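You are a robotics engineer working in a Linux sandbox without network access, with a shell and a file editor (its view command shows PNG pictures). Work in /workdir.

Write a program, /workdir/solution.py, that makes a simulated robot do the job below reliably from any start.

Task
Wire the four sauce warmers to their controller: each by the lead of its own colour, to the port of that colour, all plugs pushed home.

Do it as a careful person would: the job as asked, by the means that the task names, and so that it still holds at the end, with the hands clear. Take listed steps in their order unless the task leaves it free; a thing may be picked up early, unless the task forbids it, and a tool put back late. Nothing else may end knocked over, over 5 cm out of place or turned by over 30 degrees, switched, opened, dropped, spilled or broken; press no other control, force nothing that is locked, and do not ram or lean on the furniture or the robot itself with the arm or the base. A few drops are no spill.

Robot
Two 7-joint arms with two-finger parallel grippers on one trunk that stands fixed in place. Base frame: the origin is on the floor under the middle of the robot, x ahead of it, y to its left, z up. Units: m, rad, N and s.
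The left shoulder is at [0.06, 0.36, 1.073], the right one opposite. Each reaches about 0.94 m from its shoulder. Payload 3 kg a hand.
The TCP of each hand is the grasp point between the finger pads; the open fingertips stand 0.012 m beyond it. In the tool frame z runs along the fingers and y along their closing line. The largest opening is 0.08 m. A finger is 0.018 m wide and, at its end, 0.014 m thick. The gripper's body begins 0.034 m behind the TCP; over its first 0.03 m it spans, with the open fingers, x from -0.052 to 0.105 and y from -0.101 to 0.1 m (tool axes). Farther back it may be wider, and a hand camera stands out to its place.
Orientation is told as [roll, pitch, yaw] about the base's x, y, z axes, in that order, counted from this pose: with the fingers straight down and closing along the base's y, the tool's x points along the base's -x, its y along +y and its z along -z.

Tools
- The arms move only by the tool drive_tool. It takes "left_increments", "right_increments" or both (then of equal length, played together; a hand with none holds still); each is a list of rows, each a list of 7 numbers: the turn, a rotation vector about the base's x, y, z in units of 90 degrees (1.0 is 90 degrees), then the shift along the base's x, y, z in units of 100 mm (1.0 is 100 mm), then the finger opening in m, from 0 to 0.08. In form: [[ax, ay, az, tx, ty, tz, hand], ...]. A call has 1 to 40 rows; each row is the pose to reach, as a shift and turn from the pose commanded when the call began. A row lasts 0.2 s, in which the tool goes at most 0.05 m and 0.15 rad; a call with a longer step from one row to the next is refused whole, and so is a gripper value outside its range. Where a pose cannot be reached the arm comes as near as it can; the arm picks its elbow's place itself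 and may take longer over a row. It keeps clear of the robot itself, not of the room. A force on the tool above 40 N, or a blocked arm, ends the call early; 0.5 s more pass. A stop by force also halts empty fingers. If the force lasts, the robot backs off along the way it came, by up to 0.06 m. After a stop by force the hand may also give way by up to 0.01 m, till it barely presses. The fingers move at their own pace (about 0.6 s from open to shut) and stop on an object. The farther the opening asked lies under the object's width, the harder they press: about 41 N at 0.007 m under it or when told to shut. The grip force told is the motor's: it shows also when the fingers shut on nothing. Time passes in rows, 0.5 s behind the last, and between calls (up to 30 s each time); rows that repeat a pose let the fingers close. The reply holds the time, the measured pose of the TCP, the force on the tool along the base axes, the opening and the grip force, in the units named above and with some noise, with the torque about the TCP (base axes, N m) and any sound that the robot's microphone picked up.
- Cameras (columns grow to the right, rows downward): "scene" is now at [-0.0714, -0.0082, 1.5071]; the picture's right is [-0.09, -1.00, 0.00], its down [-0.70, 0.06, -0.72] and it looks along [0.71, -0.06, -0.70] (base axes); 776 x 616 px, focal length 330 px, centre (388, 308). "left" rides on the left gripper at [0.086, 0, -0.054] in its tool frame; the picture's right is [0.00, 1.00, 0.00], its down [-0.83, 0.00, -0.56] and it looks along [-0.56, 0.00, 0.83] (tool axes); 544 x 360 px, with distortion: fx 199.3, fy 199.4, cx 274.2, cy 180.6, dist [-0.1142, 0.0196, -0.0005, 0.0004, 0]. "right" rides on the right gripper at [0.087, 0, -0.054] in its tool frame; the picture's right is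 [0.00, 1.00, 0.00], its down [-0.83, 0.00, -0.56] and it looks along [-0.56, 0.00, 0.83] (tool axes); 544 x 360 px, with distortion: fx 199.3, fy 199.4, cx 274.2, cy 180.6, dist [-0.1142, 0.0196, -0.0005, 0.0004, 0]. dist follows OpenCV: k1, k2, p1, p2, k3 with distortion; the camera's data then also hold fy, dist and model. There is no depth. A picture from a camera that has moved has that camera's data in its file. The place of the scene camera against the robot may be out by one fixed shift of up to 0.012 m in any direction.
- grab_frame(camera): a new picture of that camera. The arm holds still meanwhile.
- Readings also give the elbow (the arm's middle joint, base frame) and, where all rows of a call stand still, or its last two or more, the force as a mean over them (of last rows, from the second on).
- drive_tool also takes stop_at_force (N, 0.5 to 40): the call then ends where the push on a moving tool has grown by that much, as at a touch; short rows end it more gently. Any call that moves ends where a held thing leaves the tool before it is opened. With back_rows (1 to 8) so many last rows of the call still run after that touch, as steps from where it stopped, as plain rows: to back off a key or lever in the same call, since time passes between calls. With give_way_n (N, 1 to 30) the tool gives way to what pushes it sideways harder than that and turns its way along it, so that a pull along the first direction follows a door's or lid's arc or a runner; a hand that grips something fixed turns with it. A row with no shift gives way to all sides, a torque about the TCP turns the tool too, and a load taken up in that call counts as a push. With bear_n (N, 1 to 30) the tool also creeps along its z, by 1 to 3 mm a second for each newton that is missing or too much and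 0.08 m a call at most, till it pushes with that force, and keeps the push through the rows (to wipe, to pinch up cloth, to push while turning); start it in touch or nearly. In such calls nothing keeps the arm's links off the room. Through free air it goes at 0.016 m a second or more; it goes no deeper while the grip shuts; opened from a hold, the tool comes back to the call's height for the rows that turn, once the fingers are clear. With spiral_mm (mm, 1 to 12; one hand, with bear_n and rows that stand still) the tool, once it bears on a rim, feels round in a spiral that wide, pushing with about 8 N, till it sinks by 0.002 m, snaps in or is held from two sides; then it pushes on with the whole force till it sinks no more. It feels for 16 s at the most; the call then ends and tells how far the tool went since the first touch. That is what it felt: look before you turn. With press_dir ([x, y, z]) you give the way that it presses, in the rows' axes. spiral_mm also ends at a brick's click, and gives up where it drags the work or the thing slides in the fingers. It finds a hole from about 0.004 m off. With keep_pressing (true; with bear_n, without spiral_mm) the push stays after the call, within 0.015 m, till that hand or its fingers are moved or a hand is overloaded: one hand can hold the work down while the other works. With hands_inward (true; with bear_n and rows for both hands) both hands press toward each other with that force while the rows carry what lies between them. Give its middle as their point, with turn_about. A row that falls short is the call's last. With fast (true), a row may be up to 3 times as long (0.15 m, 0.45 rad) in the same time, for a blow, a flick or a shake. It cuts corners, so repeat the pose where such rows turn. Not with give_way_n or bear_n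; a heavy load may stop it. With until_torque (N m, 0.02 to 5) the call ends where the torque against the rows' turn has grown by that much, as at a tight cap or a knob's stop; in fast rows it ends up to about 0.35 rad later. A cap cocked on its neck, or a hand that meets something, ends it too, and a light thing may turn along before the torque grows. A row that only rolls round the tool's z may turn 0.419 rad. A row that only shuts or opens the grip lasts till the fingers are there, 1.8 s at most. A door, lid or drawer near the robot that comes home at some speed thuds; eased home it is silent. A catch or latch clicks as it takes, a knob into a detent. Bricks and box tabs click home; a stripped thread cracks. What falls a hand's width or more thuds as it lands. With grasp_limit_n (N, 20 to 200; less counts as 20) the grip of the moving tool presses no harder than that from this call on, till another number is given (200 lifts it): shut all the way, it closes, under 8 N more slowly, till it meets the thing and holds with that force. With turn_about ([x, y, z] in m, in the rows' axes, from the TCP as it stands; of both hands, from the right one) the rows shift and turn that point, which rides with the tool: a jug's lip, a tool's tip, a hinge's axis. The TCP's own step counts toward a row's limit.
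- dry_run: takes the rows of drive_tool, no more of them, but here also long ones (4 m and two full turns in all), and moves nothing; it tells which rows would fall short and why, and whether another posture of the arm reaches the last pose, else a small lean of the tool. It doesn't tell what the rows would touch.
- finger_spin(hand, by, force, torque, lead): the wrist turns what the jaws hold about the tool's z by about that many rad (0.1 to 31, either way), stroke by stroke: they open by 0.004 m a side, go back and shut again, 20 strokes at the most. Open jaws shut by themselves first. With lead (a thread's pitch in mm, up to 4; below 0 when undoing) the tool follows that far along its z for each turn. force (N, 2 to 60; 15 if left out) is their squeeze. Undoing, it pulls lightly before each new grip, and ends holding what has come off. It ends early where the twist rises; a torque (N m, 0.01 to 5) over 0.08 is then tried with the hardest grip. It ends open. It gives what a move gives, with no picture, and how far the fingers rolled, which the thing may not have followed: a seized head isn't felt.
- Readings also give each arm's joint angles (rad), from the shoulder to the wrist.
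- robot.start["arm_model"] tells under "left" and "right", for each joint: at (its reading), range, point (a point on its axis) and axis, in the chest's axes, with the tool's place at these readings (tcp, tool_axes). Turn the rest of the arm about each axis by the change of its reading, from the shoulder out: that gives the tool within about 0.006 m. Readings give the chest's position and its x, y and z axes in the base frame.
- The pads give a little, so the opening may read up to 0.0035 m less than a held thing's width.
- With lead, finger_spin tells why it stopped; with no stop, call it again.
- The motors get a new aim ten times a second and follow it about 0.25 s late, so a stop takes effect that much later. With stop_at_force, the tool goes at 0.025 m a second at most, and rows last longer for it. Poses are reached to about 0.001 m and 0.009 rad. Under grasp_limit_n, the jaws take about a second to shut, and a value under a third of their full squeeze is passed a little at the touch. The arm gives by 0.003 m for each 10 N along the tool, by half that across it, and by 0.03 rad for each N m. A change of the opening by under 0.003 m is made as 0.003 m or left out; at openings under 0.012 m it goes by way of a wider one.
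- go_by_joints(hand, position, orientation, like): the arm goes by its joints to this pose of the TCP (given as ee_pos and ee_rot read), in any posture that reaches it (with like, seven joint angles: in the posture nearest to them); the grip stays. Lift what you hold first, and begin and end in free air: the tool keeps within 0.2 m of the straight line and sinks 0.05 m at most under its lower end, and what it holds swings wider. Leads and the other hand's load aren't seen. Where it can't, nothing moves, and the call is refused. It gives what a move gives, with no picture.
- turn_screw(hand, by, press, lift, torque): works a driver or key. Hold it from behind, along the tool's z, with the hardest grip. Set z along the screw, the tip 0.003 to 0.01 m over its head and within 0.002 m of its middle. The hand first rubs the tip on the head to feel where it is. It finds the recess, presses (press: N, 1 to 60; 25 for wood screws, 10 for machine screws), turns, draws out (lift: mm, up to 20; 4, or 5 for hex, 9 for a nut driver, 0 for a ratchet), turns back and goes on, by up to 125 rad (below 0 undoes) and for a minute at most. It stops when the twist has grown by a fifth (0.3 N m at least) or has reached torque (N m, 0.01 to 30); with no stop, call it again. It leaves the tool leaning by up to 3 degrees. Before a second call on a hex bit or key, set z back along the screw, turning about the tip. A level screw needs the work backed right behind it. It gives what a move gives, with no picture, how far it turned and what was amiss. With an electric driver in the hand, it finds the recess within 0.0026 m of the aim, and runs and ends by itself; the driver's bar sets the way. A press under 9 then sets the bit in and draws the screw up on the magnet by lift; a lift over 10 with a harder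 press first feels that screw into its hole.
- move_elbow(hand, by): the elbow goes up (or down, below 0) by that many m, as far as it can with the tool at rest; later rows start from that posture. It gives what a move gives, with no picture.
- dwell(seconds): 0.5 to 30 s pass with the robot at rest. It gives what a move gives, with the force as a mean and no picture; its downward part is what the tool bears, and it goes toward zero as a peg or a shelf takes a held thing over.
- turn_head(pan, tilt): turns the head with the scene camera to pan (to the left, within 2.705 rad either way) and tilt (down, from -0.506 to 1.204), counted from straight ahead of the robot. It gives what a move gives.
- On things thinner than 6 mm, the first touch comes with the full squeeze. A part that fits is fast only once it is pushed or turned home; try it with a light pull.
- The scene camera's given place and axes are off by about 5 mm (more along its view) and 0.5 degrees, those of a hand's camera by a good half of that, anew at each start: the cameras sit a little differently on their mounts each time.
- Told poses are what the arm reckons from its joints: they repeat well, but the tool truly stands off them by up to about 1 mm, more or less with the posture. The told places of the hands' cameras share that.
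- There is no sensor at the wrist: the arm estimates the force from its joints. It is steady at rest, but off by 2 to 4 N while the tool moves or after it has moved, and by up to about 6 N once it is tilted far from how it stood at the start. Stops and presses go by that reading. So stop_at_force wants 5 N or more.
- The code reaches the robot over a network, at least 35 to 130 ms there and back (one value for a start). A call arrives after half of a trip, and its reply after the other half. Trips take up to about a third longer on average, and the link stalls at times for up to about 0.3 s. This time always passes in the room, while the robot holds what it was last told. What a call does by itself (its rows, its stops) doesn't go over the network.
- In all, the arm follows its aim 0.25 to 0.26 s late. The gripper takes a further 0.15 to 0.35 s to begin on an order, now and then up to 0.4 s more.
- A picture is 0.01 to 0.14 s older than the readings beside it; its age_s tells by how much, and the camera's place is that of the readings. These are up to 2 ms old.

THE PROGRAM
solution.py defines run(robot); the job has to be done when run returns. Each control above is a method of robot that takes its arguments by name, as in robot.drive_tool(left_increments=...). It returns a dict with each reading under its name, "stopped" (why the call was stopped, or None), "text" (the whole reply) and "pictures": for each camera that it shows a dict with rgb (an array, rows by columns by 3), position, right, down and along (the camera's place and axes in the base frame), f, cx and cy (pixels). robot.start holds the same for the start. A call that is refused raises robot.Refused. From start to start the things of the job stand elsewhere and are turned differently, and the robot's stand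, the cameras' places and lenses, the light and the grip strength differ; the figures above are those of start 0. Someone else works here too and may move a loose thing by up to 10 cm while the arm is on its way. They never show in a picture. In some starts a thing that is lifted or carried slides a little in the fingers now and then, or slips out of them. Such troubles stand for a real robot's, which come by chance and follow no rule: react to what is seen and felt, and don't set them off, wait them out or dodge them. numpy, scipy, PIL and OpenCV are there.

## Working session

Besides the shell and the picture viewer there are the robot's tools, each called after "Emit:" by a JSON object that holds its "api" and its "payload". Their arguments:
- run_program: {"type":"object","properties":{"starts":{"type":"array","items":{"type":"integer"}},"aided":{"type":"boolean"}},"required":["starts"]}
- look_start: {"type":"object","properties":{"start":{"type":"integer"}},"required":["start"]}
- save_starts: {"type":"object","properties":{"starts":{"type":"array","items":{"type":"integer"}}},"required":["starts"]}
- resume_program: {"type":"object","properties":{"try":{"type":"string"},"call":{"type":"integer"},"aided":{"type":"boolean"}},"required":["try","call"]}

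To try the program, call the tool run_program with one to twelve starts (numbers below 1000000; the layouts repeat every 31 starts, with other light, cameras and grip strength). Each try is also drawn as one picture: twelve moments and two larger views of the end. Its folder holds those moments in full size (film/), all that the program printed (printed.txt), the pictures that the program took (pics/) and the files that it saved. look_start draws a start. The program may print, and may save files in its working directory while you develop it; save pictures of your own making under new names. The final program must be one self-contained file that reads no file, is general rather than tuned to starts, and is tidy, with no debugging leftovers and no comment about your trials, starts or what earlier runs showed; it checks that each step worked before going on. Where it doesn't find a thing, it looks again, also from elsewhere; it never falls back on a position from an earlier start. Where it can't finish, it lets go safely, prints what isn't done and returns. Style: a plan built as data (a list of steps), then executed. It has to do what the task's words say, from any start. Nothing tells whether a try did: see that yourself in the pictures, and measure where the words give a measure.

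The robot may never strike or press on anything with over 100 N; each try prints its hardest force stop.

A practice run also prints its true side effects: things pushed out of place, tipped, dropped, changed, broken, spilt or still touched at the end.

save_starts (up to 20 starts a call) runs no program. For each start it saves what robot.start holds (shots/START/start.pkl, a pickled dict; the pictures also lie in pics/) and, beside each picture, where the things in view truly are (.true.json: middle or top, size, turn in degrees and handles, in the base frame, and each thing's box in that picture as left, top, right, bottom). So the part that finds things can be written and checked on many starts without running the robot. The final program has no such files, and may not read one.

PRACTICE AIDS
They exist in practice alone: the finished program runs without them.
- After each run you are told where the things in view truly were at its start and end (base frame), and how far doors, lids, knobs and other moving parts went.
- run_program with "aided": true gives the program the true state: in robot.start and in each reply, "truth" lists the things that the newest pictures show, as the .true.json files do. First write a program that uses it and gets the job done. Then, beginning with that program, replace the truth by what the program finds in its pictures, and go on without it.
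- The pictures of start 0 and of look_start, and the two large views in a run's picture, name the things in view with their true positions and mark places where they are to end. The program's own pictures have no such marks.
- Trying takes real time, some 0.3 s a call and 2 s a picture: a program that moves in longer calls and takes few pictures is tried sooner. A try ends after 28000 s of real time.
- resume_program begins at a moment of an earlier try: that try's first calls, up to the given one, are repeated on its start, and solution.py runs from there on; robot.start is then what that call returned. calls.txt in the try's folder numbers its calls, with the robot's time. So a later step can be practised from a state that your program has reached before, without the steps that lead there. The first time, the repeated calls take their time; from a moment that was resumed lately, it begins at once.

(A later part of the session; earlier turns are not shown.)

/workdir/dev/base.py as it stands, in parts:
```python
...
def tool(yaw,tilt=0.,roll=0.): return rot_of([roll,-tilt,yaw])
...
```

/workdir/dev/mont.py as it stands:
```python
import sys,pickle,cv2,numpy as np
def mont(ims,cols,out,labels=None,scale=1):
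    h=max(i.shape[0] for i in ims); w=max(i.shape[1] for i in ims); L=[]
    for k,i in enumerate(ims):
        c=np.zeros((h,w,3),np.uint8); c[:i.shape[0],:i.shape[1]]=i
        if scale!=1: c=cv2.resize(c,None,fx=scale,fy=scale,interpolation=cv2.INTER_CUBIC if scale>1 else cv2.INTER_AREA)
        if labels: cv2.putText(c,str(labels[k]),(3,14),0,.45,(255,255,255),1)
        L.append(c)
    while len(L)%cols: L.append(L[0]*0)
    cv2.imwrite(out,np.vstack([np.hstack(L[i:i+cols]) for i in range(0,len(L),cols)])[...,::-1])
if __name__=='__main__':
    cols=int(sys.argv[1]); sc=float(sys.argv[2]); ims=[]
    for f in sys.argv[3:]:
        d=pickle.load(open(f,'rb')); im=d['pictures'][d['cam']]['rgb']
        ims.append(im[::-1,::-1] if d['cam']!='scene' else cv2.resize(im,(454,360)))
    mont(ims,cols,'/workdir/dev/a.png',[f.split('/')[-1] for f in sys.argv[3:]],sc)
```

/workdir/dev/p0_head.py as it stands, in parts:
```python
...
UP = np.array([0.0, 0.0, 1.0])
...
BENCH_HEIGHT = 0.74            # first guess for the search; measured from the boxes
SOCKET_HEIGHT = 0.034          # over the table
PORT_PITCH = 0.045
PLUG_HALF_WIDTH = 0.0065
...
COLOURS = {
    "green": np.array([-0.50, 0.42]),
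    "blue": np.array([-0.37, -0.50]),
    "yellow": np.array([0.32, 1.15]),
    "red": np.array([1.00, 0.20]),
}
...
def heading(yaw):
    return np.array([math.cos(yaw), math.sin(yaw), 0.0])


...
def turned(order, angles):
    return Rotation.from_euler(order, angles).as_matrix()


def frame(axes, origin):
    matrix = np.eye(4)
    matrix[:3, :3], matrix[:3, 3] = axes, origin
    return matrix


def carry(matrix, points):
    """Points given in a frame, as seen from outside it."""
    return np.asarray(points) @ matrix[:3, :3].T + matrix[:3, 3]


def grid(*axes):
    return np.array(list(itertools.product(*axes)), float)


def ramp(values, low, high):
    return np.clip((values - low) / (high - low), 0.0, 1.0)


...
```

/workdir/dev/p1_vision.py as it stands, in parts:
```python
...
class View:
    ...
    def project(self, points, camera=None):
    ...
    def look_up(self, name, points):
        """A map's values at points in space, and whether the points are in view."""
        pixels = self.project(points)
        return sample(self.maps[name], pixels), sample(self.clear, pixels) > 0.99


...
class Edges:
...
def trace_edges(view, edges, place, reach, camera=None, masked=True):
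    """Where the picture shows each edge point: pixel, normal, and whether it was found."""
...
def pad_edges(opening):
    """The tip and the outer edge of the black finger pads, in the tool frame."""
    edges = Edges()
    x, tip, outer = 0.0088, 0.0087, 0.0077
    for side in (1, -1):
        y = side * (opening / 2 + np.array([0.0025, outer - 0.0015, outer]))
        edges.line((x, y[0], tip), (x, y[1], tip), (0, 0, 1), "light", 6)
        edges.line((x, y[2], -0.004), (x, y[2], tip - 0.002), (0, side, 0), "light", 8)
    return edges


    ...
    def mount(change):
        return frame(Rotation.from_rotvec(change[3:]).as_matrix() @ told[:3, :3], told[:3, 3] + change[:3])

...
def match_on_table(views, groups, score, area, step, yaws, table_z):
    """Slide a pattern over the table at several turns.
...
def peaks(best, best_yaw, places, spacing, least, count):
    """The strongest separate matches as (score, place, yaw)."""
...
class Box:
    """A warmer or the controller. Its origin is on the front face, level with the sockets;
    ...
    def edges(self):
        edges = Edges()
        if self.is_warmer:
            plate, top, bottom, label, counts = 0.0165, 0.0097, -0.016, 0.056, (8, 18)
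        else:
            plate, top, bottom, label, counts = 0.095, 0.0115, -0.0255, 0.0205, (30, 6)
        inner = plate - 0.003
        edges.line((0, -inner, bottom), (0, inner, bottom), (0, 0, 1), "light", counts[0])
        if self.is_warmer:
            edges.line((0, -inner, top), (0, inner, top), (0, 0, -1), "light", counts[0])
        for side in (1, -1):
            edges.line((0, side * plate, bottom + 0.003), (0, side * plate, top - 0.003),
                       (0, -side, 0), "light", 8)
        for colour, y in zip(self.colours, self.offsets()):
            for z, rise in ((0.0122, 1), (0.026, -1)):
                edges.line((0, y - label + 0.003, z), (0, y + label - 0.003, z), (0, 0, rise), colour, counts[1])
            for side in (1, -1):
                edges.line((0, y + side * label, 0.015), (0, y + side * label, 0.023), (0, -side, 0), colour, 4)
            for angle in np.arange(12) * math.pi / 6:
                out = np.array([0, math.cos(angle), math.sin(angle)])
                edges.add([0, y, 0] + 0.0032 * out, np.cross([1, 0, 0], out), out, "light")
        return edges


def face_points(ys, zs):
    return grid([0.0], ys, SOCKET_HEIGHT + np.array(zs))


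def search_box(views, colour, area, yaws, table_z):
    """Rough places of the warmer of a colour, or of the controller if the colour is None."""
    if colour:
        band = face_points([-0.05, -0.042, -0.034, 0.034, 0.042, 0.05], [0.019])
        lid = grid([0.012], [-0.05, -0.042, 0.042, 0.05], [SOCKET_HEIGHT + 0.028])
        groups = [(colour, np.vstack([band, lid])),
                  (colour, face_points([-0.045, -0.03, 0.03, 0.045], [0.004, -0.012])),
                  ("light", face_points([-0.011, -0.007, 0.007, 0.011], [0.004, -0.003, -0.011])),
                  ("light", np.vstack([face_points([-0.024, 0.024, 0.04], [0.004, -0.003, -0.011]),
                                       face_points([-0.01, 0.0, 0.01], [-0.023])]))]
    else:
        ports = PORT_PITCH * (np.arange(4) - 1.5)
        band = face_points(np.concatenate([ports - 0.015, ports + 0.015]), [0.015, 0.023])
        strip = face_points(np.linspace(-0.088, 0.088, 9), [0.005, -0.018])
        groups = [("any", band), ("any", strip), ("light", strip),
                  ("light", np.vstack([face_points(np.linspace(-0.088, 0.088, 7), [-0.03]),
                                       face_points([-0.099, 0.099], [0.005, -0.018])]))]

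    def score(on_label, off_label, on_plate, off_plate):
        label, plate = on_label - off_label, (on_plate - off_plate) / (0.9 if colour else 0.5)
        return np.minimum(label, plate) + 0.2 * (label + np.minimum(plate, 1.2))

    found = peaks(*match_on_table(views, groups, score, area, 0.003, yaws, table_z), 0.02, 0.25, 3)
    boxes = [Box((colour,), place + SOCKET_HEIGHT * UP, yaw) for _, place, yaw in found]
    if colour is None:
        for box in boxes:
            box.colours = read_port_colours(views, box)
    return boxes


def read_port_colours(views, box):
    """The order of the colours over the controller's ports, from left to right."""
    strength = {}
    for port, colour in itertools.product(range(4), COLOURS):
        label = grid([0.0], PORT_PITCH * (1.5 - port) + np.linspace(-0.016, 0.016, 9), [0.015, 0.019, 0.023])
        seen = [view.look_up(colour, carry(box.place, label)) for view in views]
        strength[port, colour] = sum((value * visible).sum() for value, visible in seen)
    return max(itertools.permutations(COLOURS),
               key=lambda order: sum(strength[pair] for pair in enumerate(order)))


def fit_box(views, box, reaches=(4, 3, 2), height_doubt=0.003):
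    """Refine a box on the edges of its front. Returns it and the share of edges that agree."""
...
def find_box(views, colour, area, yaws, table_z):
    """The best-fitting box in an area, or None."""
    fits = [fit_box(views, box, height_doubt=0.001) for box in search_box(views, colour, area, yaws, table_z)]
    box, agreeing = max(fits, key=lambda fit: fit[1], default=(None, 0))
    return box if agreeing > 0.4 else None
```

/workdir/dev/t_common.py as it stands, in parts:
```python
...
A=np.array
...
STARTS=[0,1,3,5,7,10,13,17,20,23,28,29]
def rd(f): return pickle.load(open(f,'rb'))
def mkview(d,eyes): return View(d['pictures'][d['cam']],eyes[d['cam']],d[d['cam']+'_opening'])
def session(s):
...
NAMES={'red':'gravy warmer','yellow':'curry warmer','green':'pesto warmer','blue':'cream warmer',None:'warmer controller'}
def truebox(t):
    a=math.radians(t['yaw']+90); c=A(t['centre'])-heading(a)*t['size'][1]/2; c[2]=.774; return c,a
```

View /workdir/dev/a.png

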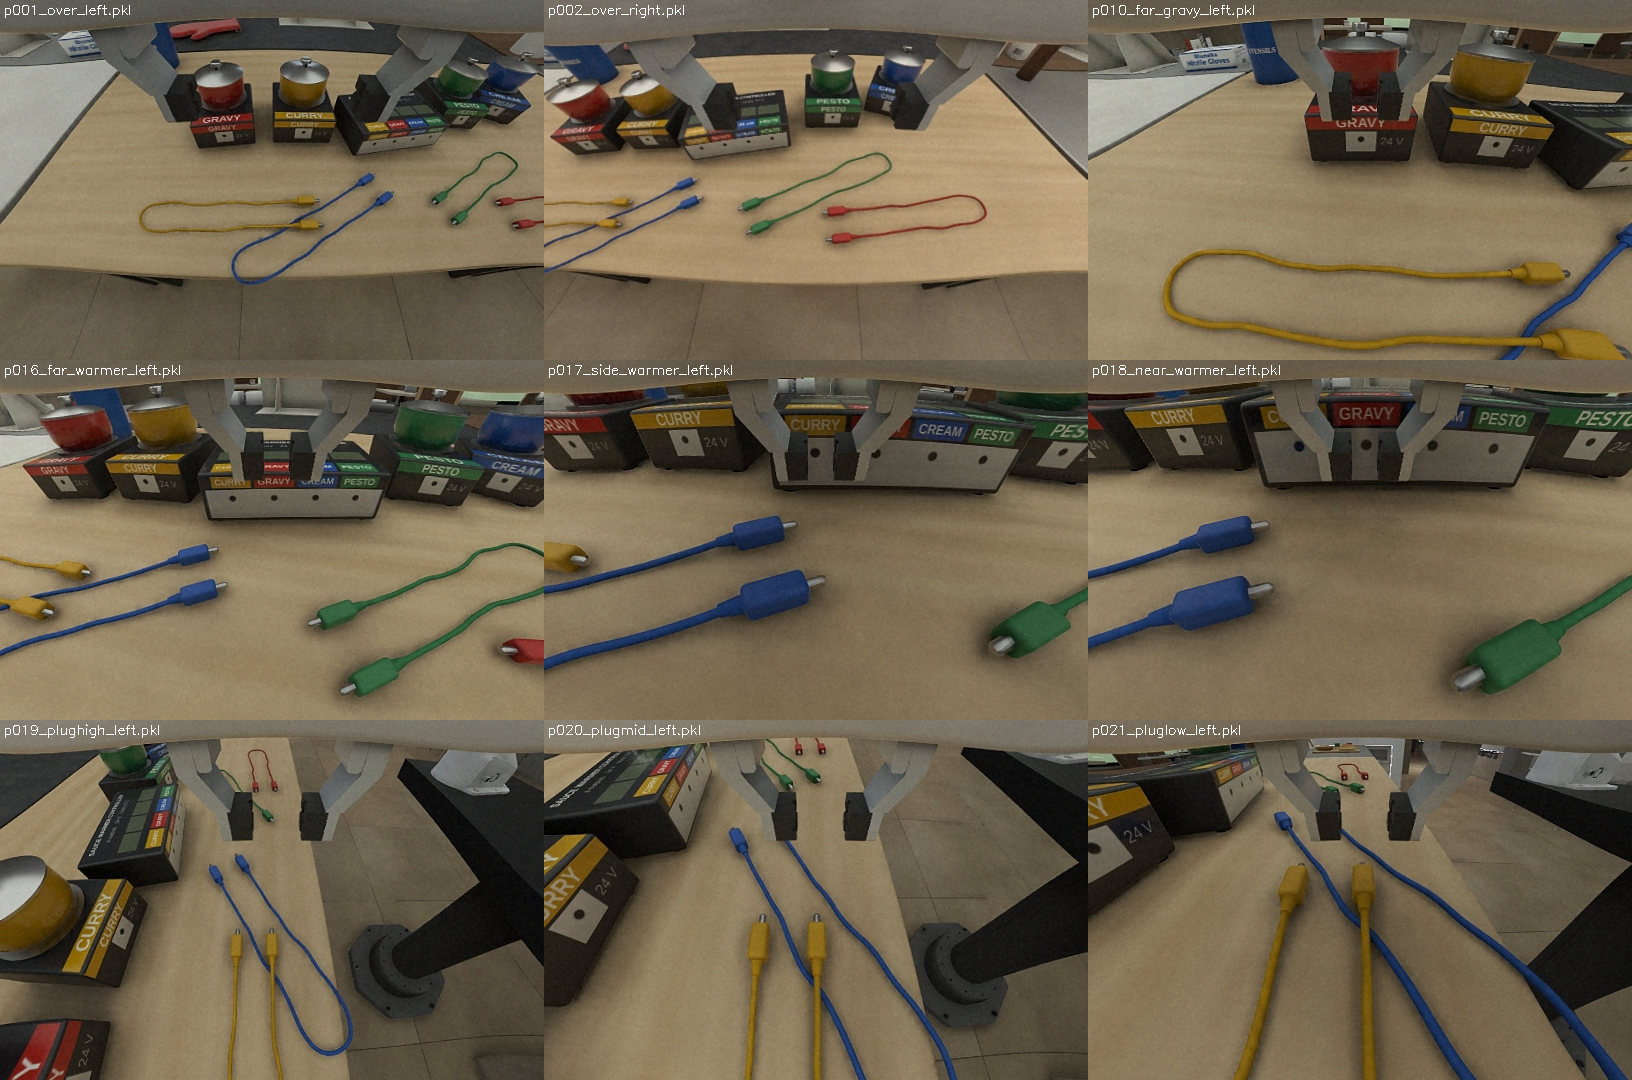

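```bash
cd /workdir/dev && sed -i 's/x, tip, outer = 0.0088, 0.0087, 0.0077/x, tip, outer = 0.0088, 0.0087, 0.0091/' p1_vision.py && cat > t3.py <<'EOF'
from t_common import *
ORDER=('yellow','red','blue','green')
def mnt(told,ch): return frame(Rotation.from_rotvec(ch[3:6]).as_matrix() @ told[:3, :3], told[:3, 3] + ch[:3])
res={}; RES={}
for s in STARTS:
    eyes,D,T=session(s)
    boxes={}
    for c,n in NAMES.items():
        if n in T:
            o,a=truebox(T[n]); boxes[c]=Box((c,) if c else ORDER,o,a)
    for h in HANDS:
        e=eyes[h]; V=[mkview(d,eyes) for k,d in D.items() if d['cam']==h and '_cal_' not in k]
        pairs=[]
        for v in V:
            for c,b in boxes.items():
                to=v.camera[:3,3]-b.origin; dist=np.linalg.norm(to)
                if -to@heading(b.yaw)/dist>.35 and dist<.4 and v.look_up('light',carry(b.place,[[0,0,-.01],[0,0.012,-.01]]))[1].any(): pairs.append((v,c))
        keys=list(boxes); ED={c:b.edges() for c,b in boxes.items()}
        ch0=np.r_[(e.mount-e.told_mount)[:3,3],Rotation.from_matrix(e.mount[:3,:3]@e.told_mount[:3,:3].T).as_rotvec()]
        x=np.r_[ch0,0,0,np.zeros(3*len(keys))]
        def place(x,c):
            k=8+3*keys.index(c); b=boxes[c]; return frame(turned('z',b.yaw+x[k+2]),b.origin+[x[k],x[k+1],0])
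        def f(x,tg,parts=False):
            m=mnt(e.told_mount,x); E=[x/np.r_[[.008]*3,[.008]*3,.3,.3,[.0004,.0004,.005]*len(keys)]]
            for (v,c),(px,n,fo,_) in zip(pairs,tg):
                r=((v.project(carry(place(x,c),ED[c].points),v.tool@m)-px)*n).sum(1)+np.where(A(ED[c].maps)=='light',x[6],x[7])
                E.append(np.where(fo,r,np.nan) if parts else r[fo]/.8)
            return E if parts else np.concatenate(E)
        for reach in (7,5,3,2):
            tg=[trace_edges(v,ED[c],place(x,c),reach,v.tool@mnt(e.told_mount,x)) for v,c in pairs]
            x=least_squares(f,x,args=(tg,),loss='cauchy',f_scale=max(1,reach/2),x_scale=np.r_[[.001]*3,[.003]*3,.3,.3,[.001,.001,.01]*len(keys)],max_nfev=15).x
        r=f(x,tg)
        print(s,h,len(pairs),'box',x[:6]*1000,x[6:8],'pad',ch0*1000,'rms %.2f inl %.2f'%(np.median(abs(r))*.8*1.48,np.mean(abs(r)<1.3)),flush=True)
        res[s,h]=mnt(e.told_mount,x)
        for (v,c),r,t in zip(pairs,f(x,tg,True)[1:],tg):
            P=A(ED[c].points); pl=place(x,c); cam=v.tool@res[s,h]
            sc=((v.project(carry(pl,P+.001*A(ED[c].rise)),cam)-v.project(carry(pl,P),cam))*t[1]).sum(1)
            RES.setdefault(c is None,[]).append((-r/sc,sc))
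pickle.dump((res,RES),open('mounts.pkl','wb'))
EOF
time python3 t3.py
```

```text
0 left 27 box [-1.8  3.7  1.8 -3.2  1.5  1.8] [ 0.1 -0.5] pad [-1.8  3.4  1.7  1.2  1.   2. ] rms 0.53 inl 0.92
0 right 24 box [ -4.4   1.5   0.1  -1.2 -10.   -3. ] [-0.  -0.1] pad [-6.6  1.6 -1.1 -2.9  0.5  2.1] rms 0.51 inl 0.90
1 left 30 box [-3.1 -0.8  2.4 -6.7 -6.7  3.5] [-0.1 -0.2] pad [-2.4  0.7  1.6 -6.6  0.7  4.8] rms 0.84 inl 0.76
1 right 27 box [ 2.6 -0.7 -3.3 -5.  -0.6 -0.9] [ 0.1 -0.2] pad [ 2.  -1.7 -3.2 -4.5  0.6  3.6] rms 0.74 inl 0.76
3 left 27 box [-1.4  0.   2.8 -5.8 -2.  -2.5] [-0.  -0.2] pad [-2.1  0.9  3.1 -1.3  0.4  1.4] rms 0.57 inl 0.89
3 right 32 box [-1.7 -0.3  3.7  2.  -3.3 -3.8] [-0.1 -0.1] pad [-0.9 -0.6  3.4  0.6  2.  -6.1] rms 0.50 inl 0.92
5 left 27 box [-1.6  2.1  4.4 -8.3  4.7  4.4] [ 0.  -0.2] pad [-2.6  1.5  4.8 -4.2  1.5  7.6] rms 0.65 inl 0.84
5 right 31 box [ 1.8  2.4 -6.2  8.4 -1.9 -0.1] [-0.3 -0.4] pad [ 1.6  1.7 -5.8 -1.8  0.8 -1.2] rms 0.61 inl 0.89
7 left 31 box [-0.5  2.3  3.7 -0.1 -4.  -5.6] [ 0.1 -0.2] pad [-1.8  2.5  4.2  1.4  0.4 -5.9] rms 0.58 inl 0.87
7 right 33 box [-0.9 -0.9  1.6  5.3 -2.   0.6] [ 0.1 -0.1] pad [-0.7 -1.9  1.8  2.6  0.8 -1.2] rms 0.58 inl 0.89
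10 left 29 box [-1.4 -1.   1.4 -6.   4.2 -3.7] [-0.2 -0.2] pad [-1.6  0.3  1.7 -3.7  2.2 -2.6] rms 0.62 inl 0.87
10 right 33 box [-1.   3.6 -0.6  0.6  1.7  0.6] [ 0.1 -0.2] pad [ -0.4   2.7  -1.4 -17.7   2.2   0.4] rms 0.54 inl 0.88
13 left 28 box [-2.2  3.  -2.4  2.5 -2.3  1.3] [-0.1 -0.3] pad [-2.7  2.  -3.1  3.3 -0.3 -0.2] rms 0.57 inl 0.89
13 right 33 box [ 2.2 -3.1 -4.1 -0.9 -2.7 -2.3] [-0.2 -0.2] pad [ 1.1 -1.6 -3.6 -0.9  1.9 -2.5] rms 0.62 inl 0.87
17 left 30 box [ 1.4 -1.2 -1.2  1.6 -6.7 -6.6] [-0.2 -0.3] pad [ 0.1 -0.9 -1.9  5.3  0.7 -2.7] rms 0.58 inl 0.89
17 right 29 box [-4.2 -1.9  6.5 -6.3 -6.4 -1.1] [-0.  -0.1] pad [-5.1 -0.4  5.8 -5.7  0.5 -0.8] rms 0.58 inl 0.87
20 left 29 box [-0.3 -0.7 -4.9 -2.1 -3.2 -1.4] [-0.1 -0.2] pad [-0.5 -0.9 -4.6 -1.6 -0.3  2.3] rms 0.61 inl 0.87
20 right 31 box [ 1.9  2.1 -3.1 -5.  -3.7  5.8] [-0. -0.] pad [ 1.   2.2 -3.2 -7.7  2.6  5.4] rms 0.63 inl 0.83
23 left 25 box [-0.1 -0.4 -2.6 -3.8 -3.4 -9.3] [-0.1 -0.2] pad [-0.9  0.3 -2.6 -1.6  0.7 -4.6] rms 0.55 inl 0.88
23 right 24 box [-4.5 -3.   1.7  5.8 -4.5 -0.8] [ 0.  -0.3] pad [-4.2 -3.4  1.3  2.3  1.2  1. ] rms 0.54 inl 0.88
28 left 26 box [ 5.  -1.5  0.4  0.1 -2.4  1.7] [ 0.1 -0.2] pad [ 4.1 -1.8 -0.3  1.8  2.3  3.1] rms 0.65 inl 0.84
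28 right 31 box [ 2.9  0.8 -2.4 -1.8 -5.1  1.5] [-0.1  0. ] pad [ 2.7  1.3 -2.3 -3.3  2.2 -1.2] rms 0.62 inl 0.86
29 left 31 box [-0.3  0.2  1.   4.  -5.6  0.1] [-0.1 -0.2] pad [-0.7  0.1  0.8  4.7 -0.7  1.4] rms 0.54 inl 0.90
29 right 34 box [ 3.7  0.2 -2.6  1.2 -1.8  0. ] [-0.2 -0. ] pad [ 2.2  0.8 -3.  -3.6  2.6 -1.6] rms 0.58 inl 0.89
real	0m36.342s
user	1m3.263s
sys	0m0.367s
```

```bash
cd /workdir/dev && cat > t4.py <<'EOF'
from t_common import *
res,RES=rd('mounts.pkl')
np.set_printoptions(precision=2)
for ctrl in (False,True):
    e=Box(('yellow','red','blue','green') if ctrl else ('red',),np.zeros(3),0).edges()
    R=A([r for r,s in RES[ctrl]]); S=A([s for r,s in RES[ctrl]]); R[S<.8]=np.nan
    P=A(e.points); last=None; grp=[]
    for i in range(len(P)):
        key=(tuple(np.round(e.along[i],3)),tuple(e.rise[i]),e.maps[i])
        hole=abs(np.hypot(P[i,2],(abs(P[i,1])+(0 if ctrl else .0225))%.045-.0225)-.0032)<1e-5
        if hole: key=('hole',round(P[i,1]/.0225))
        if key!=last: grp.append([]); last=key
        grp[-1].append(i)
    for g in grp:
        m=np.nanmedian(R[:,g],0); ri=A(e.rise)[g]
        print(e.maps[g[0]],P[g].mean(0)[1:]*1000,'rise',ri.mean(0)[1:],'off %.2f'%np.nanmean(m),'vec',2*np.nanmean(m[:,None]*ri,0)[1:] if abs(ri.mean(0)).max()<.1 else '','mad %.2f'%np.nanmedian(abs(R[:,g]-m)),'n',int(np.isfinite(R[:,g]).sum()/len(g)))
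# pad vs box calibration near the TCP
E=[]
for s in STARTS:
    eyes,D,T=session(s)
    for h in HANDS:
        e=eyes[h]; row=[]
        for p in ([0,0,0],[-.025,0,.015],[-.1,0,.05]):
            q=carry(e.mount@np.linalg.inv(res[s,h]),A(p)); row+=list((q-p)*1000)
        E.append(row)
print(np.mean(E,0)); print(np.std(E,0))
EOF
time python3 t4.py 2>/dev/null
```

```text
light [  0. -16.] rise [0. 1.] off 0.52 vec  mad 0.21 n 254
light [0.  9.7] rise [ 0. -1.] off -0.21 vec  mad 0.18 n 304
light [16.5  -3.15] rise [-1.  0.] off -0.04 vec  mad 0.22 n 234
light [-16.5   -3.15] rise [1. 0.] off -0.04 vec  mad 0.21 n 267
red [-0.  12.2] rise [0. 1.] off -0.49 vec  mad 0.35 n 289
red [-0. 26.] rise [ 0. -1.] off 0.13 vec  mad 0.27 n 201
red [56. 19.] rise [-1.  0.] off 0.06 vec  mad 0.64 n 222
red [-56.  19.] rise [1. 0.] off 0.42 vec  mad 0.71 n 235
light [-0.  0.] rise [-0.  0.] off -0.20 vec [0.01 0.51] mad 0.25 n 332
light [  0.  -25.5] rise [0. 1.] off 0.14 vec  mad 0.21 n 80
light [95. -7.] rise [-1.  0.] off 0.05 vec  mad 0.34 n 73
light [-95.  -7.] rise [1. 0.] off -0.08 vec  mad 0.24 n 88
yellow [67.5 12.2] rise [0. 1.] off -0.11 vec  mad 0.35 n 109
yellow [67.5 26. ] rise [ 0. -1.] off 0.86 vec  mad 0.27 n 91
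yellow [88. 19.] rise [-1.  0.] off 0.69 vec  mad 0.48 n 88
yellow [47. 19.] rise [1. 0.] off -1.18 vec  mad 0.29 n 78
light [67.5  0. ] rise [-0.  0.] off -0.23 vec [-0.87  0.18] mad 0.27 n 102
red [22.5 12.2] rise [0. 1.] off 0.00 vec  mad 0.28 n 107
red [22.5 26. ] rise [ 0. -1.] off 0.74 vec  mad 0.25 n 88
red [43. 19.] rise [-1.  0.] off 0.09 vec  mad 0.39 n 81
red [ 2. 19.] rise [1. 0.] off -0.31 vec  mad 0.45 n 69
light [22.5  0. ] rise [-0.  0.] off -0.19 vec [-0.26  0.1 ] mad 0.34 n 109
blue [-22.5  12.2] rise [0. 1.] off 0.46 vec  mad 0.28 n 112
blue [-22.5  26. ] rise [ 0. -1.] off 0.74 vec  mad 0.26 n 82
blue [-2. 19.] rise [-1.  0.] off -0.06 vec  mad 0.49 n 69
blue [-43.  19.] rise [1. 0.] off 0.53 vec  mad 0.49 n 78
light [-22.5   0. ] rise [-0.  0.] off -0.18 vec [0.35 0.09] mad 0.33 n 106
green [-67.5  12.2] rise [0. 1.] off 0.17 vec  mad 0.27 n 101
green [-67.5  26. ] rise [ 0. -1.] off 0.59 vec  mad 0.24 n 86
green [-47.  19.] rise [-1.  0.] off -0.81 vec  mad 0.43 n 77
green [-88.  19.] rise [1. 0.] off 0.90 vec  mad 0.43 n 98
light [-67.5   0. ] rise [-0.  0.] off -0.24 vec [0.89 0.15] mad 0.28 n 93
[-0.29  0.08  0.17 -0.23  0.07  0.27 -0.09  0.02  0.56]
[0.69 0.8  0.43 0.69 0.84 0.44 0.7  0.98 0.53]
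real	0m3.289s
user	0m2.965s
sys	0m0.492s
```

```bash
cd /workdir/dev && python3 - <<'EOF'
s=open('p0_head.py').read()
s=s.replace("PORT_PITCH = 0.045","PORT_PITCH = 0.0444").replace("SOCKET_HEIGHT = 0.034 ","SOCKET_HEIGHT = 0.0342")
open('p0_head.py','w').write(s)
s=open('p1_vision.py').read()
s=s.replace("plate, top, bottom, label, counts = 0.0165, 0.0097, -0.016, 0.056, (8, 18)","plate, top, bottom, label, counts = 0.0165, 0.0095, -0.0159, 0.0558, (8, 18)")
s=s.replace("for z, rise in ((0.0122, 1), (0.026, -1)):","for z, rise in ((0.0114 if self.is_warmer else 0.0122, 1), (0.0253, -1)):")
s=s.replace("[0, y, 0] + 0.0032 * out","[0, y, 0] + 0.003 * out")
open('p1_vision.py','w').write(s)
s=open('t_common.py').read()
s=s.replace("c[2]=.774;","c[2]=.7742;")
open('t_common.py','w').write(s)
EOF
cat > t1.py <<'EOF'
from t_common import *
for s in STARTS:
    eyes,D,T=session(s)
    V=[mkview(d,eyes) for k,d in D.items() if 'over' in k]; out=''; t0=time.time()
    for c,n in NAMES.items():
        b=find_box(V,c,(.62,1.0,-.62,.62),np.radians(np.arange(-42,43,7)),.74)
        if b is None: out+=f' | {c} NONE'; continue
        if n in T: o,a=truebox(T[n]); out+=f' | {c} {(b.origin-o)*1000} {math.degrees(b.yaw-a):.1f} q{fit_box(V,b)[1]:.2f}'
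    print(s,out,b and ''.join(c[0] for c in b.colours),'%.1fs'%(time.time()-t0),flush=True)
EOF
time python3 t1.py
```

```text
0  | red [ 1.6 -1.5 -0.2] -0.2 q0.86 | yellow [ 0.4 -1.2  1.1] 0.7 q0.88 | green [ 2.6 -2.1 -5.5] 0.3 q0.57 | blue [ 4.2 -5.8  0.3] 1.9 q0.61 | None NONE None 1.1s
1  | red [ 0.4 -0.6 -3.1] 0.6 q0.66 | yellow [-0.2 -0.5 -2.7] 0.6 q0.65 | green [-2.3 -1.2  0.8] -2.3 q0.65 | blue [-2.7  0.6 -0.7] -5.8 q0.59 | None [-0.2 -1.5  0.9] -0.1 q0.64 yrbg 1.1s
3  | red [-3.3 -2.   1.2] -0.8 q0.77 | yellow [-2.5 -0.8  0.8] -0.1 q0.76 | green [-2.3  0.1 -0.4] -0.6 q0.70 | blue [-2.   1.7 -0.5] -0.6 q0.59 | None NONE None 1.1s
5  | red [-2.3 -3.5  2.8] -0.3 q0.75 | yellow [-4.3 -2.3  5.8] -0.3 q0.72 | green [-1.2  1.8  2.1] 0.3 q0.71 | blue [-1.6  3.   2.9] 1.0 q0.56 | None [-3.   0.1  4.7] 0.2 q0.82 yrbg 1.2s
7  | red [-3.3 -1.2  0.5] -0.6 q0.88 | yellow [-1.9 -0.7 -0.4] 2.6 q0.73 | green [-0.7  0.1 -0.3] 0.4 q0.90 | blue [-0.4  0.2 -0.8] 0.7 q0.81 | None [-1.5 -0.3  0.4] 0.7 q0.91 yrbg 1.2s
10  | red [-1.7 -0.3  2.1] -1.0 q0.52 | yellow [-3.  -0.4  4.1] 1.1 q0.61 | green [-2.6  4.3  2.3] -1.3 q0.73 | blue [-2.6  5.8 -0.4] 0.1 q0.84 | None [-2.4  1.5  5. ] -0.6 q0.79 yrbg 1.1s
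13  | red [-0.5  1.  -0.3] 0.2 q0.87 | yellow [-0.4  0.7  0.6] -0.2 q0.83 | green [ 2.1 -0.1 -3. ] 0.3 q0.70 | blue [ 1.5  0.7 -0.6] -0.9 q0.72 | None [0.7 0.8 0.7] -0.3 q0.75 yrbg 1.1s
17  | red [-1.8 -1.2 -0.4] 0.2 q0.83 | yellow [-1.5 -0.8  0.7] 0.4 q0.77 | green [-2.   0.4  0.5] -0.2 q0.80 | blue [-3.8  1.5  1.3] 0.0 q0.76 | None [-2.3 -1.1  0.9] 0.2 q0.87 yrbg 1.1s
20  | red [-2.6 -1.4  0.7] -0.4 q0.89 | yellow [-2.3 -1.   0.6] -0.3 q0.77 | green [-1.6  0.3 -0.5] -0.3 q0.89 | blue [-0.5  0.7 -1. ] -0.2 q0.78 | None NONE None 1.1s
23  | red [-1.8 -4.1  1.6] 0.4 q0.85 | yellow [-1.6 -2.8  0.3] 0.6 q0.77 | green [-2.9 -0.8  1.4] -1.5 q0.79 | blue [-3.6  1.6  2.6] -0.8 q0.66 | None [-1.5 -1.8  1.5] 0.0 q0.90 yrbg 1.1s
28  | red [-3.1 -2.3  2.3] -0.5 q0.86 | yellow [-3.5 -1.   0.7] 0.7 q0.81 | green [-2.   1.3  0.8] -1.1 q0.77 | blue [-4.5  2.6  1.9] -1.5 q0.76 | None NONE None 1.2s
29  | red [-2.7 -0.9  1.4] 0.4 q0.79 | yellow [-1.5 -0.1  0.1] -0.3 q0.71 | green [-0.9  1.  -1.4] -0.5 q0.80 | blue [-2.   1.7 -0.8] -1.0 q0.82 | None NONE None 1.2s
real	0m17.096s
user	0m16.664s
sys	0m0.588s
```

```bash
cd /workdir/dev && cat > t5.py <<'EOF'
from t_common import *
np.set_printoptions(precision=2)
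ims=[]
for s in STARTS:
    eyes,D,T=session(s)
    V=[mkview(d,eyes) for k,d in D.items() if 'over' in k]
    o,a=truebox(T[NAMES[None]]); b=Box(('yellow','red','blue','green'),o,a)
    b2,q=fit_box(V,b)
    ports = PORT_PITCH * (np.arange(4) - 1.5)
    band = face_points(np.concatenate([ports - 0.015, ports + 0.015]), [0.015, 0.023])
    strip = face_points(np.linspace(-0.088, 0.088, 9), [0.005, -0.018])
    G=[("any", band), ("any", strip), ("light", strip),("light", face_points(np.linspace(-0.088, 0.088, 7), [-0.03])),("light",face_points([-0.099, 0.099], [0.005, -0.018])),("light",face_points(np.linspace(-0.088, 0.088, 7), [0.029]))]
    print(s,'%.2f'%q,[A([np.mean(x[0][x[1]]) for x in [v.look_up(n,carry(b2.place,p-SOCKET_HEIGHT*UP)) for n,p in G]]) for v in V])
    if s in(0,3,20,28):
      for v in V:
        c=v.project(o).astype(int); x0=int(np.clip(c[0]-80,0,544-160)); y0=int(np.clip(c[1]-40,0,280))
        ims.append(v.picture['rgb'][y0:y0+80,x0:x0+160][::-1,::-1])
mont(ims,4,'a.png',None,2.5)
EOF
python3 t5.py 2>/dev/null
```

```text
0 0.65 [array([0.2 , 0.  , 4.48, 4.35, 4.01, 3.92], dtype=float32), array([0.48, 0.  , 4.74, 4.21, 4.16, 4.22], dtype=float32)]
1 0.64 [array([0.35, 0.  , 4.54, 4.29, 3.99, 4.47], dtype=float32), array([0.52, 0.  , 4.58, 4.22, 3.68, 3.91], dtype=float32)]
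3 0.77 [array([0.25, 0.  , 4.68, 4.44, 3.89, 4.16], dtype=float32), array([0.45, 0.  , 4.67, 4.31, 4.09, 4.29], dtype=float32)]
5 0.83 [array([0.69, 0.  , 4.54, 4.11, 3.59, 3.97], dtype=float32), array([0.49, 0.  , 4.27, 3.86, 3.47, 3.88], dtype=float32)]
7 0.90 [array([0.64, 0.  , 4.42, 3.91, 3.65, 3.79], dtype=float32), array([0.32, 0.  , 4.48, 4.09, 3.8 , 3.66], dtype=float32)]
10 0.79 [array([0.38, 0.  , 4.39, 4.04, 3.64, 4.24], dtype=float32), array([0.54, 0.  , 4.38, 4.04, 4.01, 3.87], dtype=float32)]
13 0.75 [array([0.49, 0.  , 4.42, 4.06, 3.78, 3.86], dtype=float32), array([0.26, 0.  , 4.6 , 4.26, 4.04, 4.07], dtype=float32)]
17 0.87 [array([0.43, 0.  , 4.65, 4.25, 3.93, 4.19], dtype=float32), array([0.48, 0.  , 4.64, 4.25, 3.64, 4.13], dtype=float32)]
20 0.86 [array([0.41, 0.  , 4.64, 4.24, 4.18, 4.16], dtype=float32), array([0.42, 0.  , 4.6 , 4.14, 3.95, 4.02], dtype=float32)]
23 0.90 [array([0.47, 0.  , 4.45, 3.92, 3.58, 3.86], dtype=float32), array([0.53, 0.  , 4.43, 3.93, 3.41, 3.73], dtype=float32)]
28 0.83 [array([0.39, 0.  , 4.74, 4.45, 3.81, 4.21], dtype=float32), array([0.45, 0.04, 4.71, 4.31, 4.29, 4.38], dtype=float32)]
29 0.81 [array([0.33, 0.  , 4.61, 4.22, 3.6 , 4.09], dtype=float32), array([0.41, 0.  , 4.58, 4.19, 3.72, 4.08], dtype=float32)]
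```

View /workdir/dev/a.png

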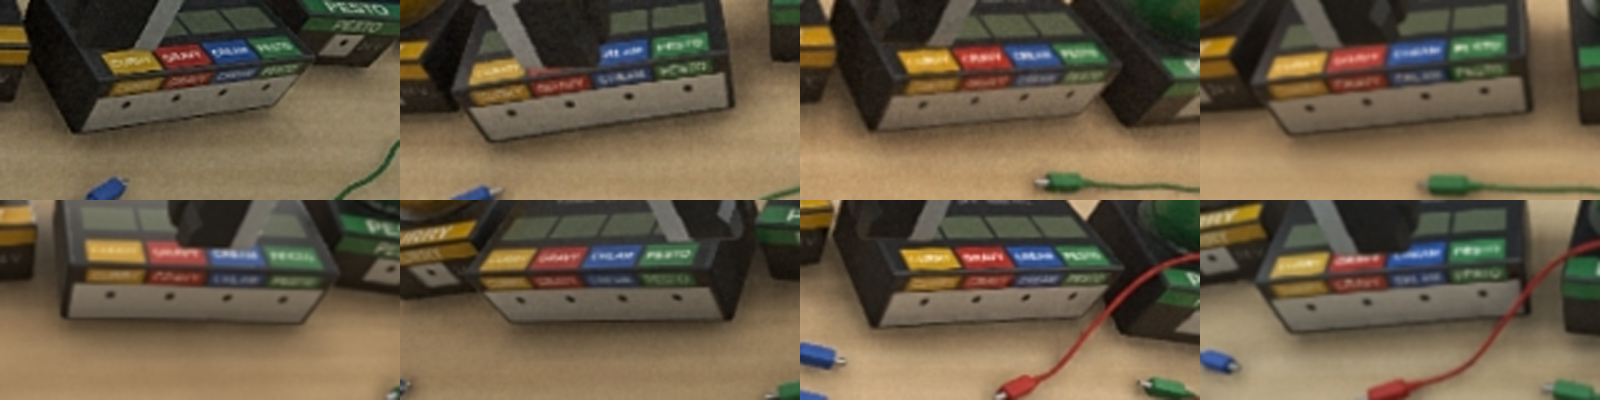

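```bash
cd /workdir/dev && python3 - <<'EOF'
s=open('p1_vision.py').read()
a=s.index('def face_points'); b=s.index('def read_port_colours')
s=s[:a]+'''def face_points(ys, zs):
    return grid([0.0], ys, SOCKET_HEIGHT + np.array(zs))


def warmer_pattern(colour):
    """A coloured band on the front and the top, over a light plate in a dark face."""
    band = face_points([-0.05, -0.042, -0.034, 0.034, 0.042, 0.05], [0.019])
    top = grid([0.012], [-0.05, -0.042, 0.042, 0.05], [BASE_HEIGHT])
    groups = [(colour, np.vstack([band, top])),
              (colour, face_points([-0.045, -0.03, 0.03, 0.045], [0.004, -0.012])),
              ("light", face_points([-0.011, -0.007, 0.007, 0.011], [0.004, -0.003, -0.011])),
              ("light", np.vstack([face_points([-0.024, 0.024, 0.04], [0.004, -0.003, -0.011]),
                                   face_points([-0.01, 0.0, 0.01], [-0.023])]))]

    def score(on_label, off_label, on_plate, off_plate):
        label, plate = on_label - off_label, (on_plate - off_plate) / 0.9
        return np.minimum(label, plate) + 0.2 * (label + np.minimum(plate, 1.2))

    return groups, score


def controller_pattern():
    """A row of labels of all four colours, with no colour round it."""
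    ports = PORT_PITCH * (np.arange(4) - 1.5)
    ys = np.concatenate([ports - 0.016, ports + 0.016])
    row = np.vstack([face_points(ys, [0.017]), grid([0.008, 0.02], ys, [BASE_HEIGHT])])
    beside = np.vstack([face_points(ys, [0.006]), grid([0.032], ys, [BASE_HEIGHT]),
                        grid([0.008, 0.02], [-0.096, 0.096], [BASE_HEIGHT])])

    def score(off_row, *on_row):
        return np.sum(on_row, axis=0) * ramp(np.min(on_row, axis=0), 0.0, 0.06) - off_row

    return [("any", beside)] + [(colour, row) for colour in COLOURS], score


def search_box(views, colour, area, yaws, table_z):
    """Rough places of the warmer of a colour, or of the controller if the colour is None."""
    groups, score = warmer_pattern(colour) if colour else controller_pattern()
    found = peaks(*match_on_table(views, groups, score, area, 0.003, yaws, table_z), 0.008, 0.25, 4)
    boxes = [Box((colour,), place + SOCKET_HEIGHT * UP, yaw) for _, place, yaw in found]
    if colour is None:
        for box in boxes:
            box.colours = read_port_colours(views, box)
    return boxes


'''+s[b:]
s=s.replace("fits = [fit_box(views, box, height_doubt=0.001) for box","fits = [fit_box(views, box, (5, 3, 2), 0.001) for box")
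open('p1_vision.py','w').write(s)
s=open('p0_head.py').read()
s=s.replace("PORT_PITCH = 0.0444","BASE_HEIGHT = 0.062            # of the controller, and of a warmer without its pot\nPORT_PITCH = 0.0444")
open('p0_head.py','w').write(s)
EOF
time python3 t1.py | cut -c1-260
```

```text
0  | red [ 1.6 -1.5 -0.1] -0.2 q0.86 | yellow [ 0.4 -1.2  1.1] 0.7 q0.88 | green [ 2.6 -2.1 -5.6] 0.3 q0.57 | blue [ 4.3 -5.9  0.2] 1.8 q0.61 | None [ 1.2 -1.6 -1.8] 0.0 q0.65 yrbg 1.1s
1  | red [ 0.4 -0.6 -3.1] 0.6 q0.66 | yellow [-0.1 -0.5 -2.7] 0.6 q0.65 | green [-2.4 -1.2  0.8] -2.3 q0.65 | blue [-2.7  0.6 -0.6] -5.8 q0.60 | None [-0.1 -1.4  0.9] -0.1 q0.64 yrbg 1.3s
3  | red [-3.3 -2.   1.2] -0.8 q0.78 | yellow [-2.5 -0.8  0.9] -0.1 q0.76 | green [-2.3  0.1 -0.4] -0.6 q0.70 | blue [-2.1  1.7 -0.5] -0.6 q0.59 | None [-1.5 -0.4  0.4] -0.2 q0.76 yrbg 1.2s
5  | red [-2.2 -3.4  2.7] -0.3 q0.75 | yellow [-4.3 -2.3  5.8] -0.3 q0.72 | green [-1.2  1.8  2.1] 0.3 q0.70 | blue [-1.6  3.   2.8] 1.1 q0.55 | None [-3.   0.1  4.7] 0.2 q0.82 yrbg 1.2s
7  | red [-3.3 -1.2  0.5] -0.6 q0.88 | yellow [-1.8 -0.7 -0.5] 2.7 q0.73 | green [-0.7  0.1 -0.3] 0.4 q0.90 | blue [-0.4  0.2 -0.8] 0.7 q0.82 | None [-1.5 -0.3  0.4] 0.7 q0.91 yrbg 1.2s
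10  | red [-2.3 -0.5 10.7] -1.7 q0.52 | yellow [-3.2 -0.4  4.3] 1.1 q0.61 | green [-2.6  4.3  2.3] -1.3 q0.73 | blue [-2.6  5.8 -0.4] 0.1 q0.84 | None [-2.3  1.5  5. ] -0.6 q0.79 yrbg 1.1s
13  | red [-0.5  1.  -0.3] 0.2 q0.87 | yellow [-0.4  0.7  0.6] -0.2 q0.82 | green [ 2.2 -0.1 -3. ] 0.3 q0.70 | blue [ 1.5  0.6 -0.7] -1.1 q0.72 | None [0.7 0.8 0.7] -0.3 q0.75 yrbg 1.2s
17  | red [-1.8 -1.2 -0.4] 0.2 q0.83 | yellow [-1.4 -0.8  0.7] 0.4 q0.77 | green [-1.9  0.4  0.5] -0.2 q0.80 | blue [-3.8  1.5  1.3] 0.0 q0.76 | None [-2.3 -1.1  0.9] 0.2 q0.87 yrbg 1.0s
20  | red [-2.6 -1.4  0.7] -0.4 q0.89 | yellow [-2.4 -1.   0.6] -0.3 q0.77 | green [-1.6  0.3 -0.5] -0.3 q0.89 | blue [-0.5  0.7 -1. ] -0.1 q0.78 | None [-0.8 -0.   0.2] -0.1 q0.86 yrbg 1.0s
23  | red [-1.8 -4.1  1.6] 0.5 q0.85 | yellow [-1.6 -2.8  0.3] 0.5 q0.77 | green [-2.9 -0.8  1.5] -1.5 q0.79 | blue [-3.6  1.6  2.6] -0.8 q0.66 | None [-1.5 -1.8  1.5] 0.0 q0.90 yrbg 1.2s
28  | red [-3.1 -2.3  2.3] -0.5 q0.86 | yellow [-3.5 -1.   0.7] 0.7 q0.81 | green [-2.   1.3  0.8] -1.1 q0.77 | blue [-4.6  2.6  2. ] -1.5 q0.76 | None [-2.7 -0.2  1.2] -0.1 q0.83 yrbg 1.0s
29  | red [-2.7 -0.9  1.4] 0.4 q0.79 | yellow [-1.5 -0.1  0.1] -0.3 q0.70 | green [-0.9  1.  -1.4] -0.5 q0.80 | blue [-2.   1.7 -0.8] -0.9 q0.82 | None [-1.   0.3  0.6] -0.4 q0.81 yrbg 1.2s
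real	0m17.284s
user	0m16.885s
sys	0m0.557s
```

```bash
cd /workdir/dev && ls ../runs/006_start2/ ../runs/007* ../runs/008* | head -60; python3 - <<'EOF'
from t_common import *
ims=[]
for f in sorted(glob.glob('/workdir/runs/006_start2/p00[2-7]*.pkl')):
    d=rd(f); im=d['pictures'][d['cam']]['rgb']; ims.append(im[150:330,180:370][::-1,::-1]); print(f,d['right_ee_pos'],d['right_ee_rot'])
mont(ims,3,'a.png',None,3)
EOF
```

```text
../runs/006_start2/:
calls.txt
film
film.png
p001_down_right.pkl
p002_down_scene.pkl
p003_shut_right.pkl
p004_lifted_right.pkl
p005_carry_right.pkl
p006_far_right.pkl
p007_near_right.pkl
p008_side_left.pkl
p009_side_left.pkl
p010_near_scene.pkl
pics
printed.txt
solution.py

../runs/007_start2:
calls.txt
film
film.png
p001_push_right.pkl
p002_push_right.pkl
p003_push_right.pkl
p004_push_right.pkl
p005_push_right.pkl
p006_side_left.pkl
p007_pull_right.pkl
p008_side_left.pkl
pics
printed.txt
solution.py

../runs/008_start2:
calls.txt
film
film.png
p001_push_right.pkl
p002_push_right.pkl
p003_push_right.pkl
p004_push_right.pkl
p005_push_right.pkl
p006_push_right.pkl
p007_push_right.pkl
p008_push_right.pkl
p009_push_right.pkl
p010_push_right.pkl
p011_push_right.pkl
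p012_pull_right.pkl
pics
printed.txt
solution.py
/workdir/runs/006_start2/p002_down_scene.pkl [0.6479, -0.0571, 0.7549] [0.002, -0.302, 1.71]
/workdir/runs/006_start2/p003_shut_right.pkl [0.6481, -0.0569, 0.7552] [0.004, -0.293, 1.709]
/workdir/runs/006_start2/p004_lifted_right.pkl [0.6478, -0.0575, 0.8056] [0.005, -0.293, 1.709]
/workdir/runs/006_start2/p005_carry_right.pkl [0.6807, -0.1949, 0.8154] [-0.009, -0.3, 0.002]
/workdir/runs/006_start2/p006_far_right.pkl [0.701, -0.1951, 0.7836] [0.005, -0.302, -0.002]
/workdir/runs/006_start2/p007_near_right.pkl [0.7329, -0.1955, 0.7839] [-0.002, -0.299, 0.0]
```

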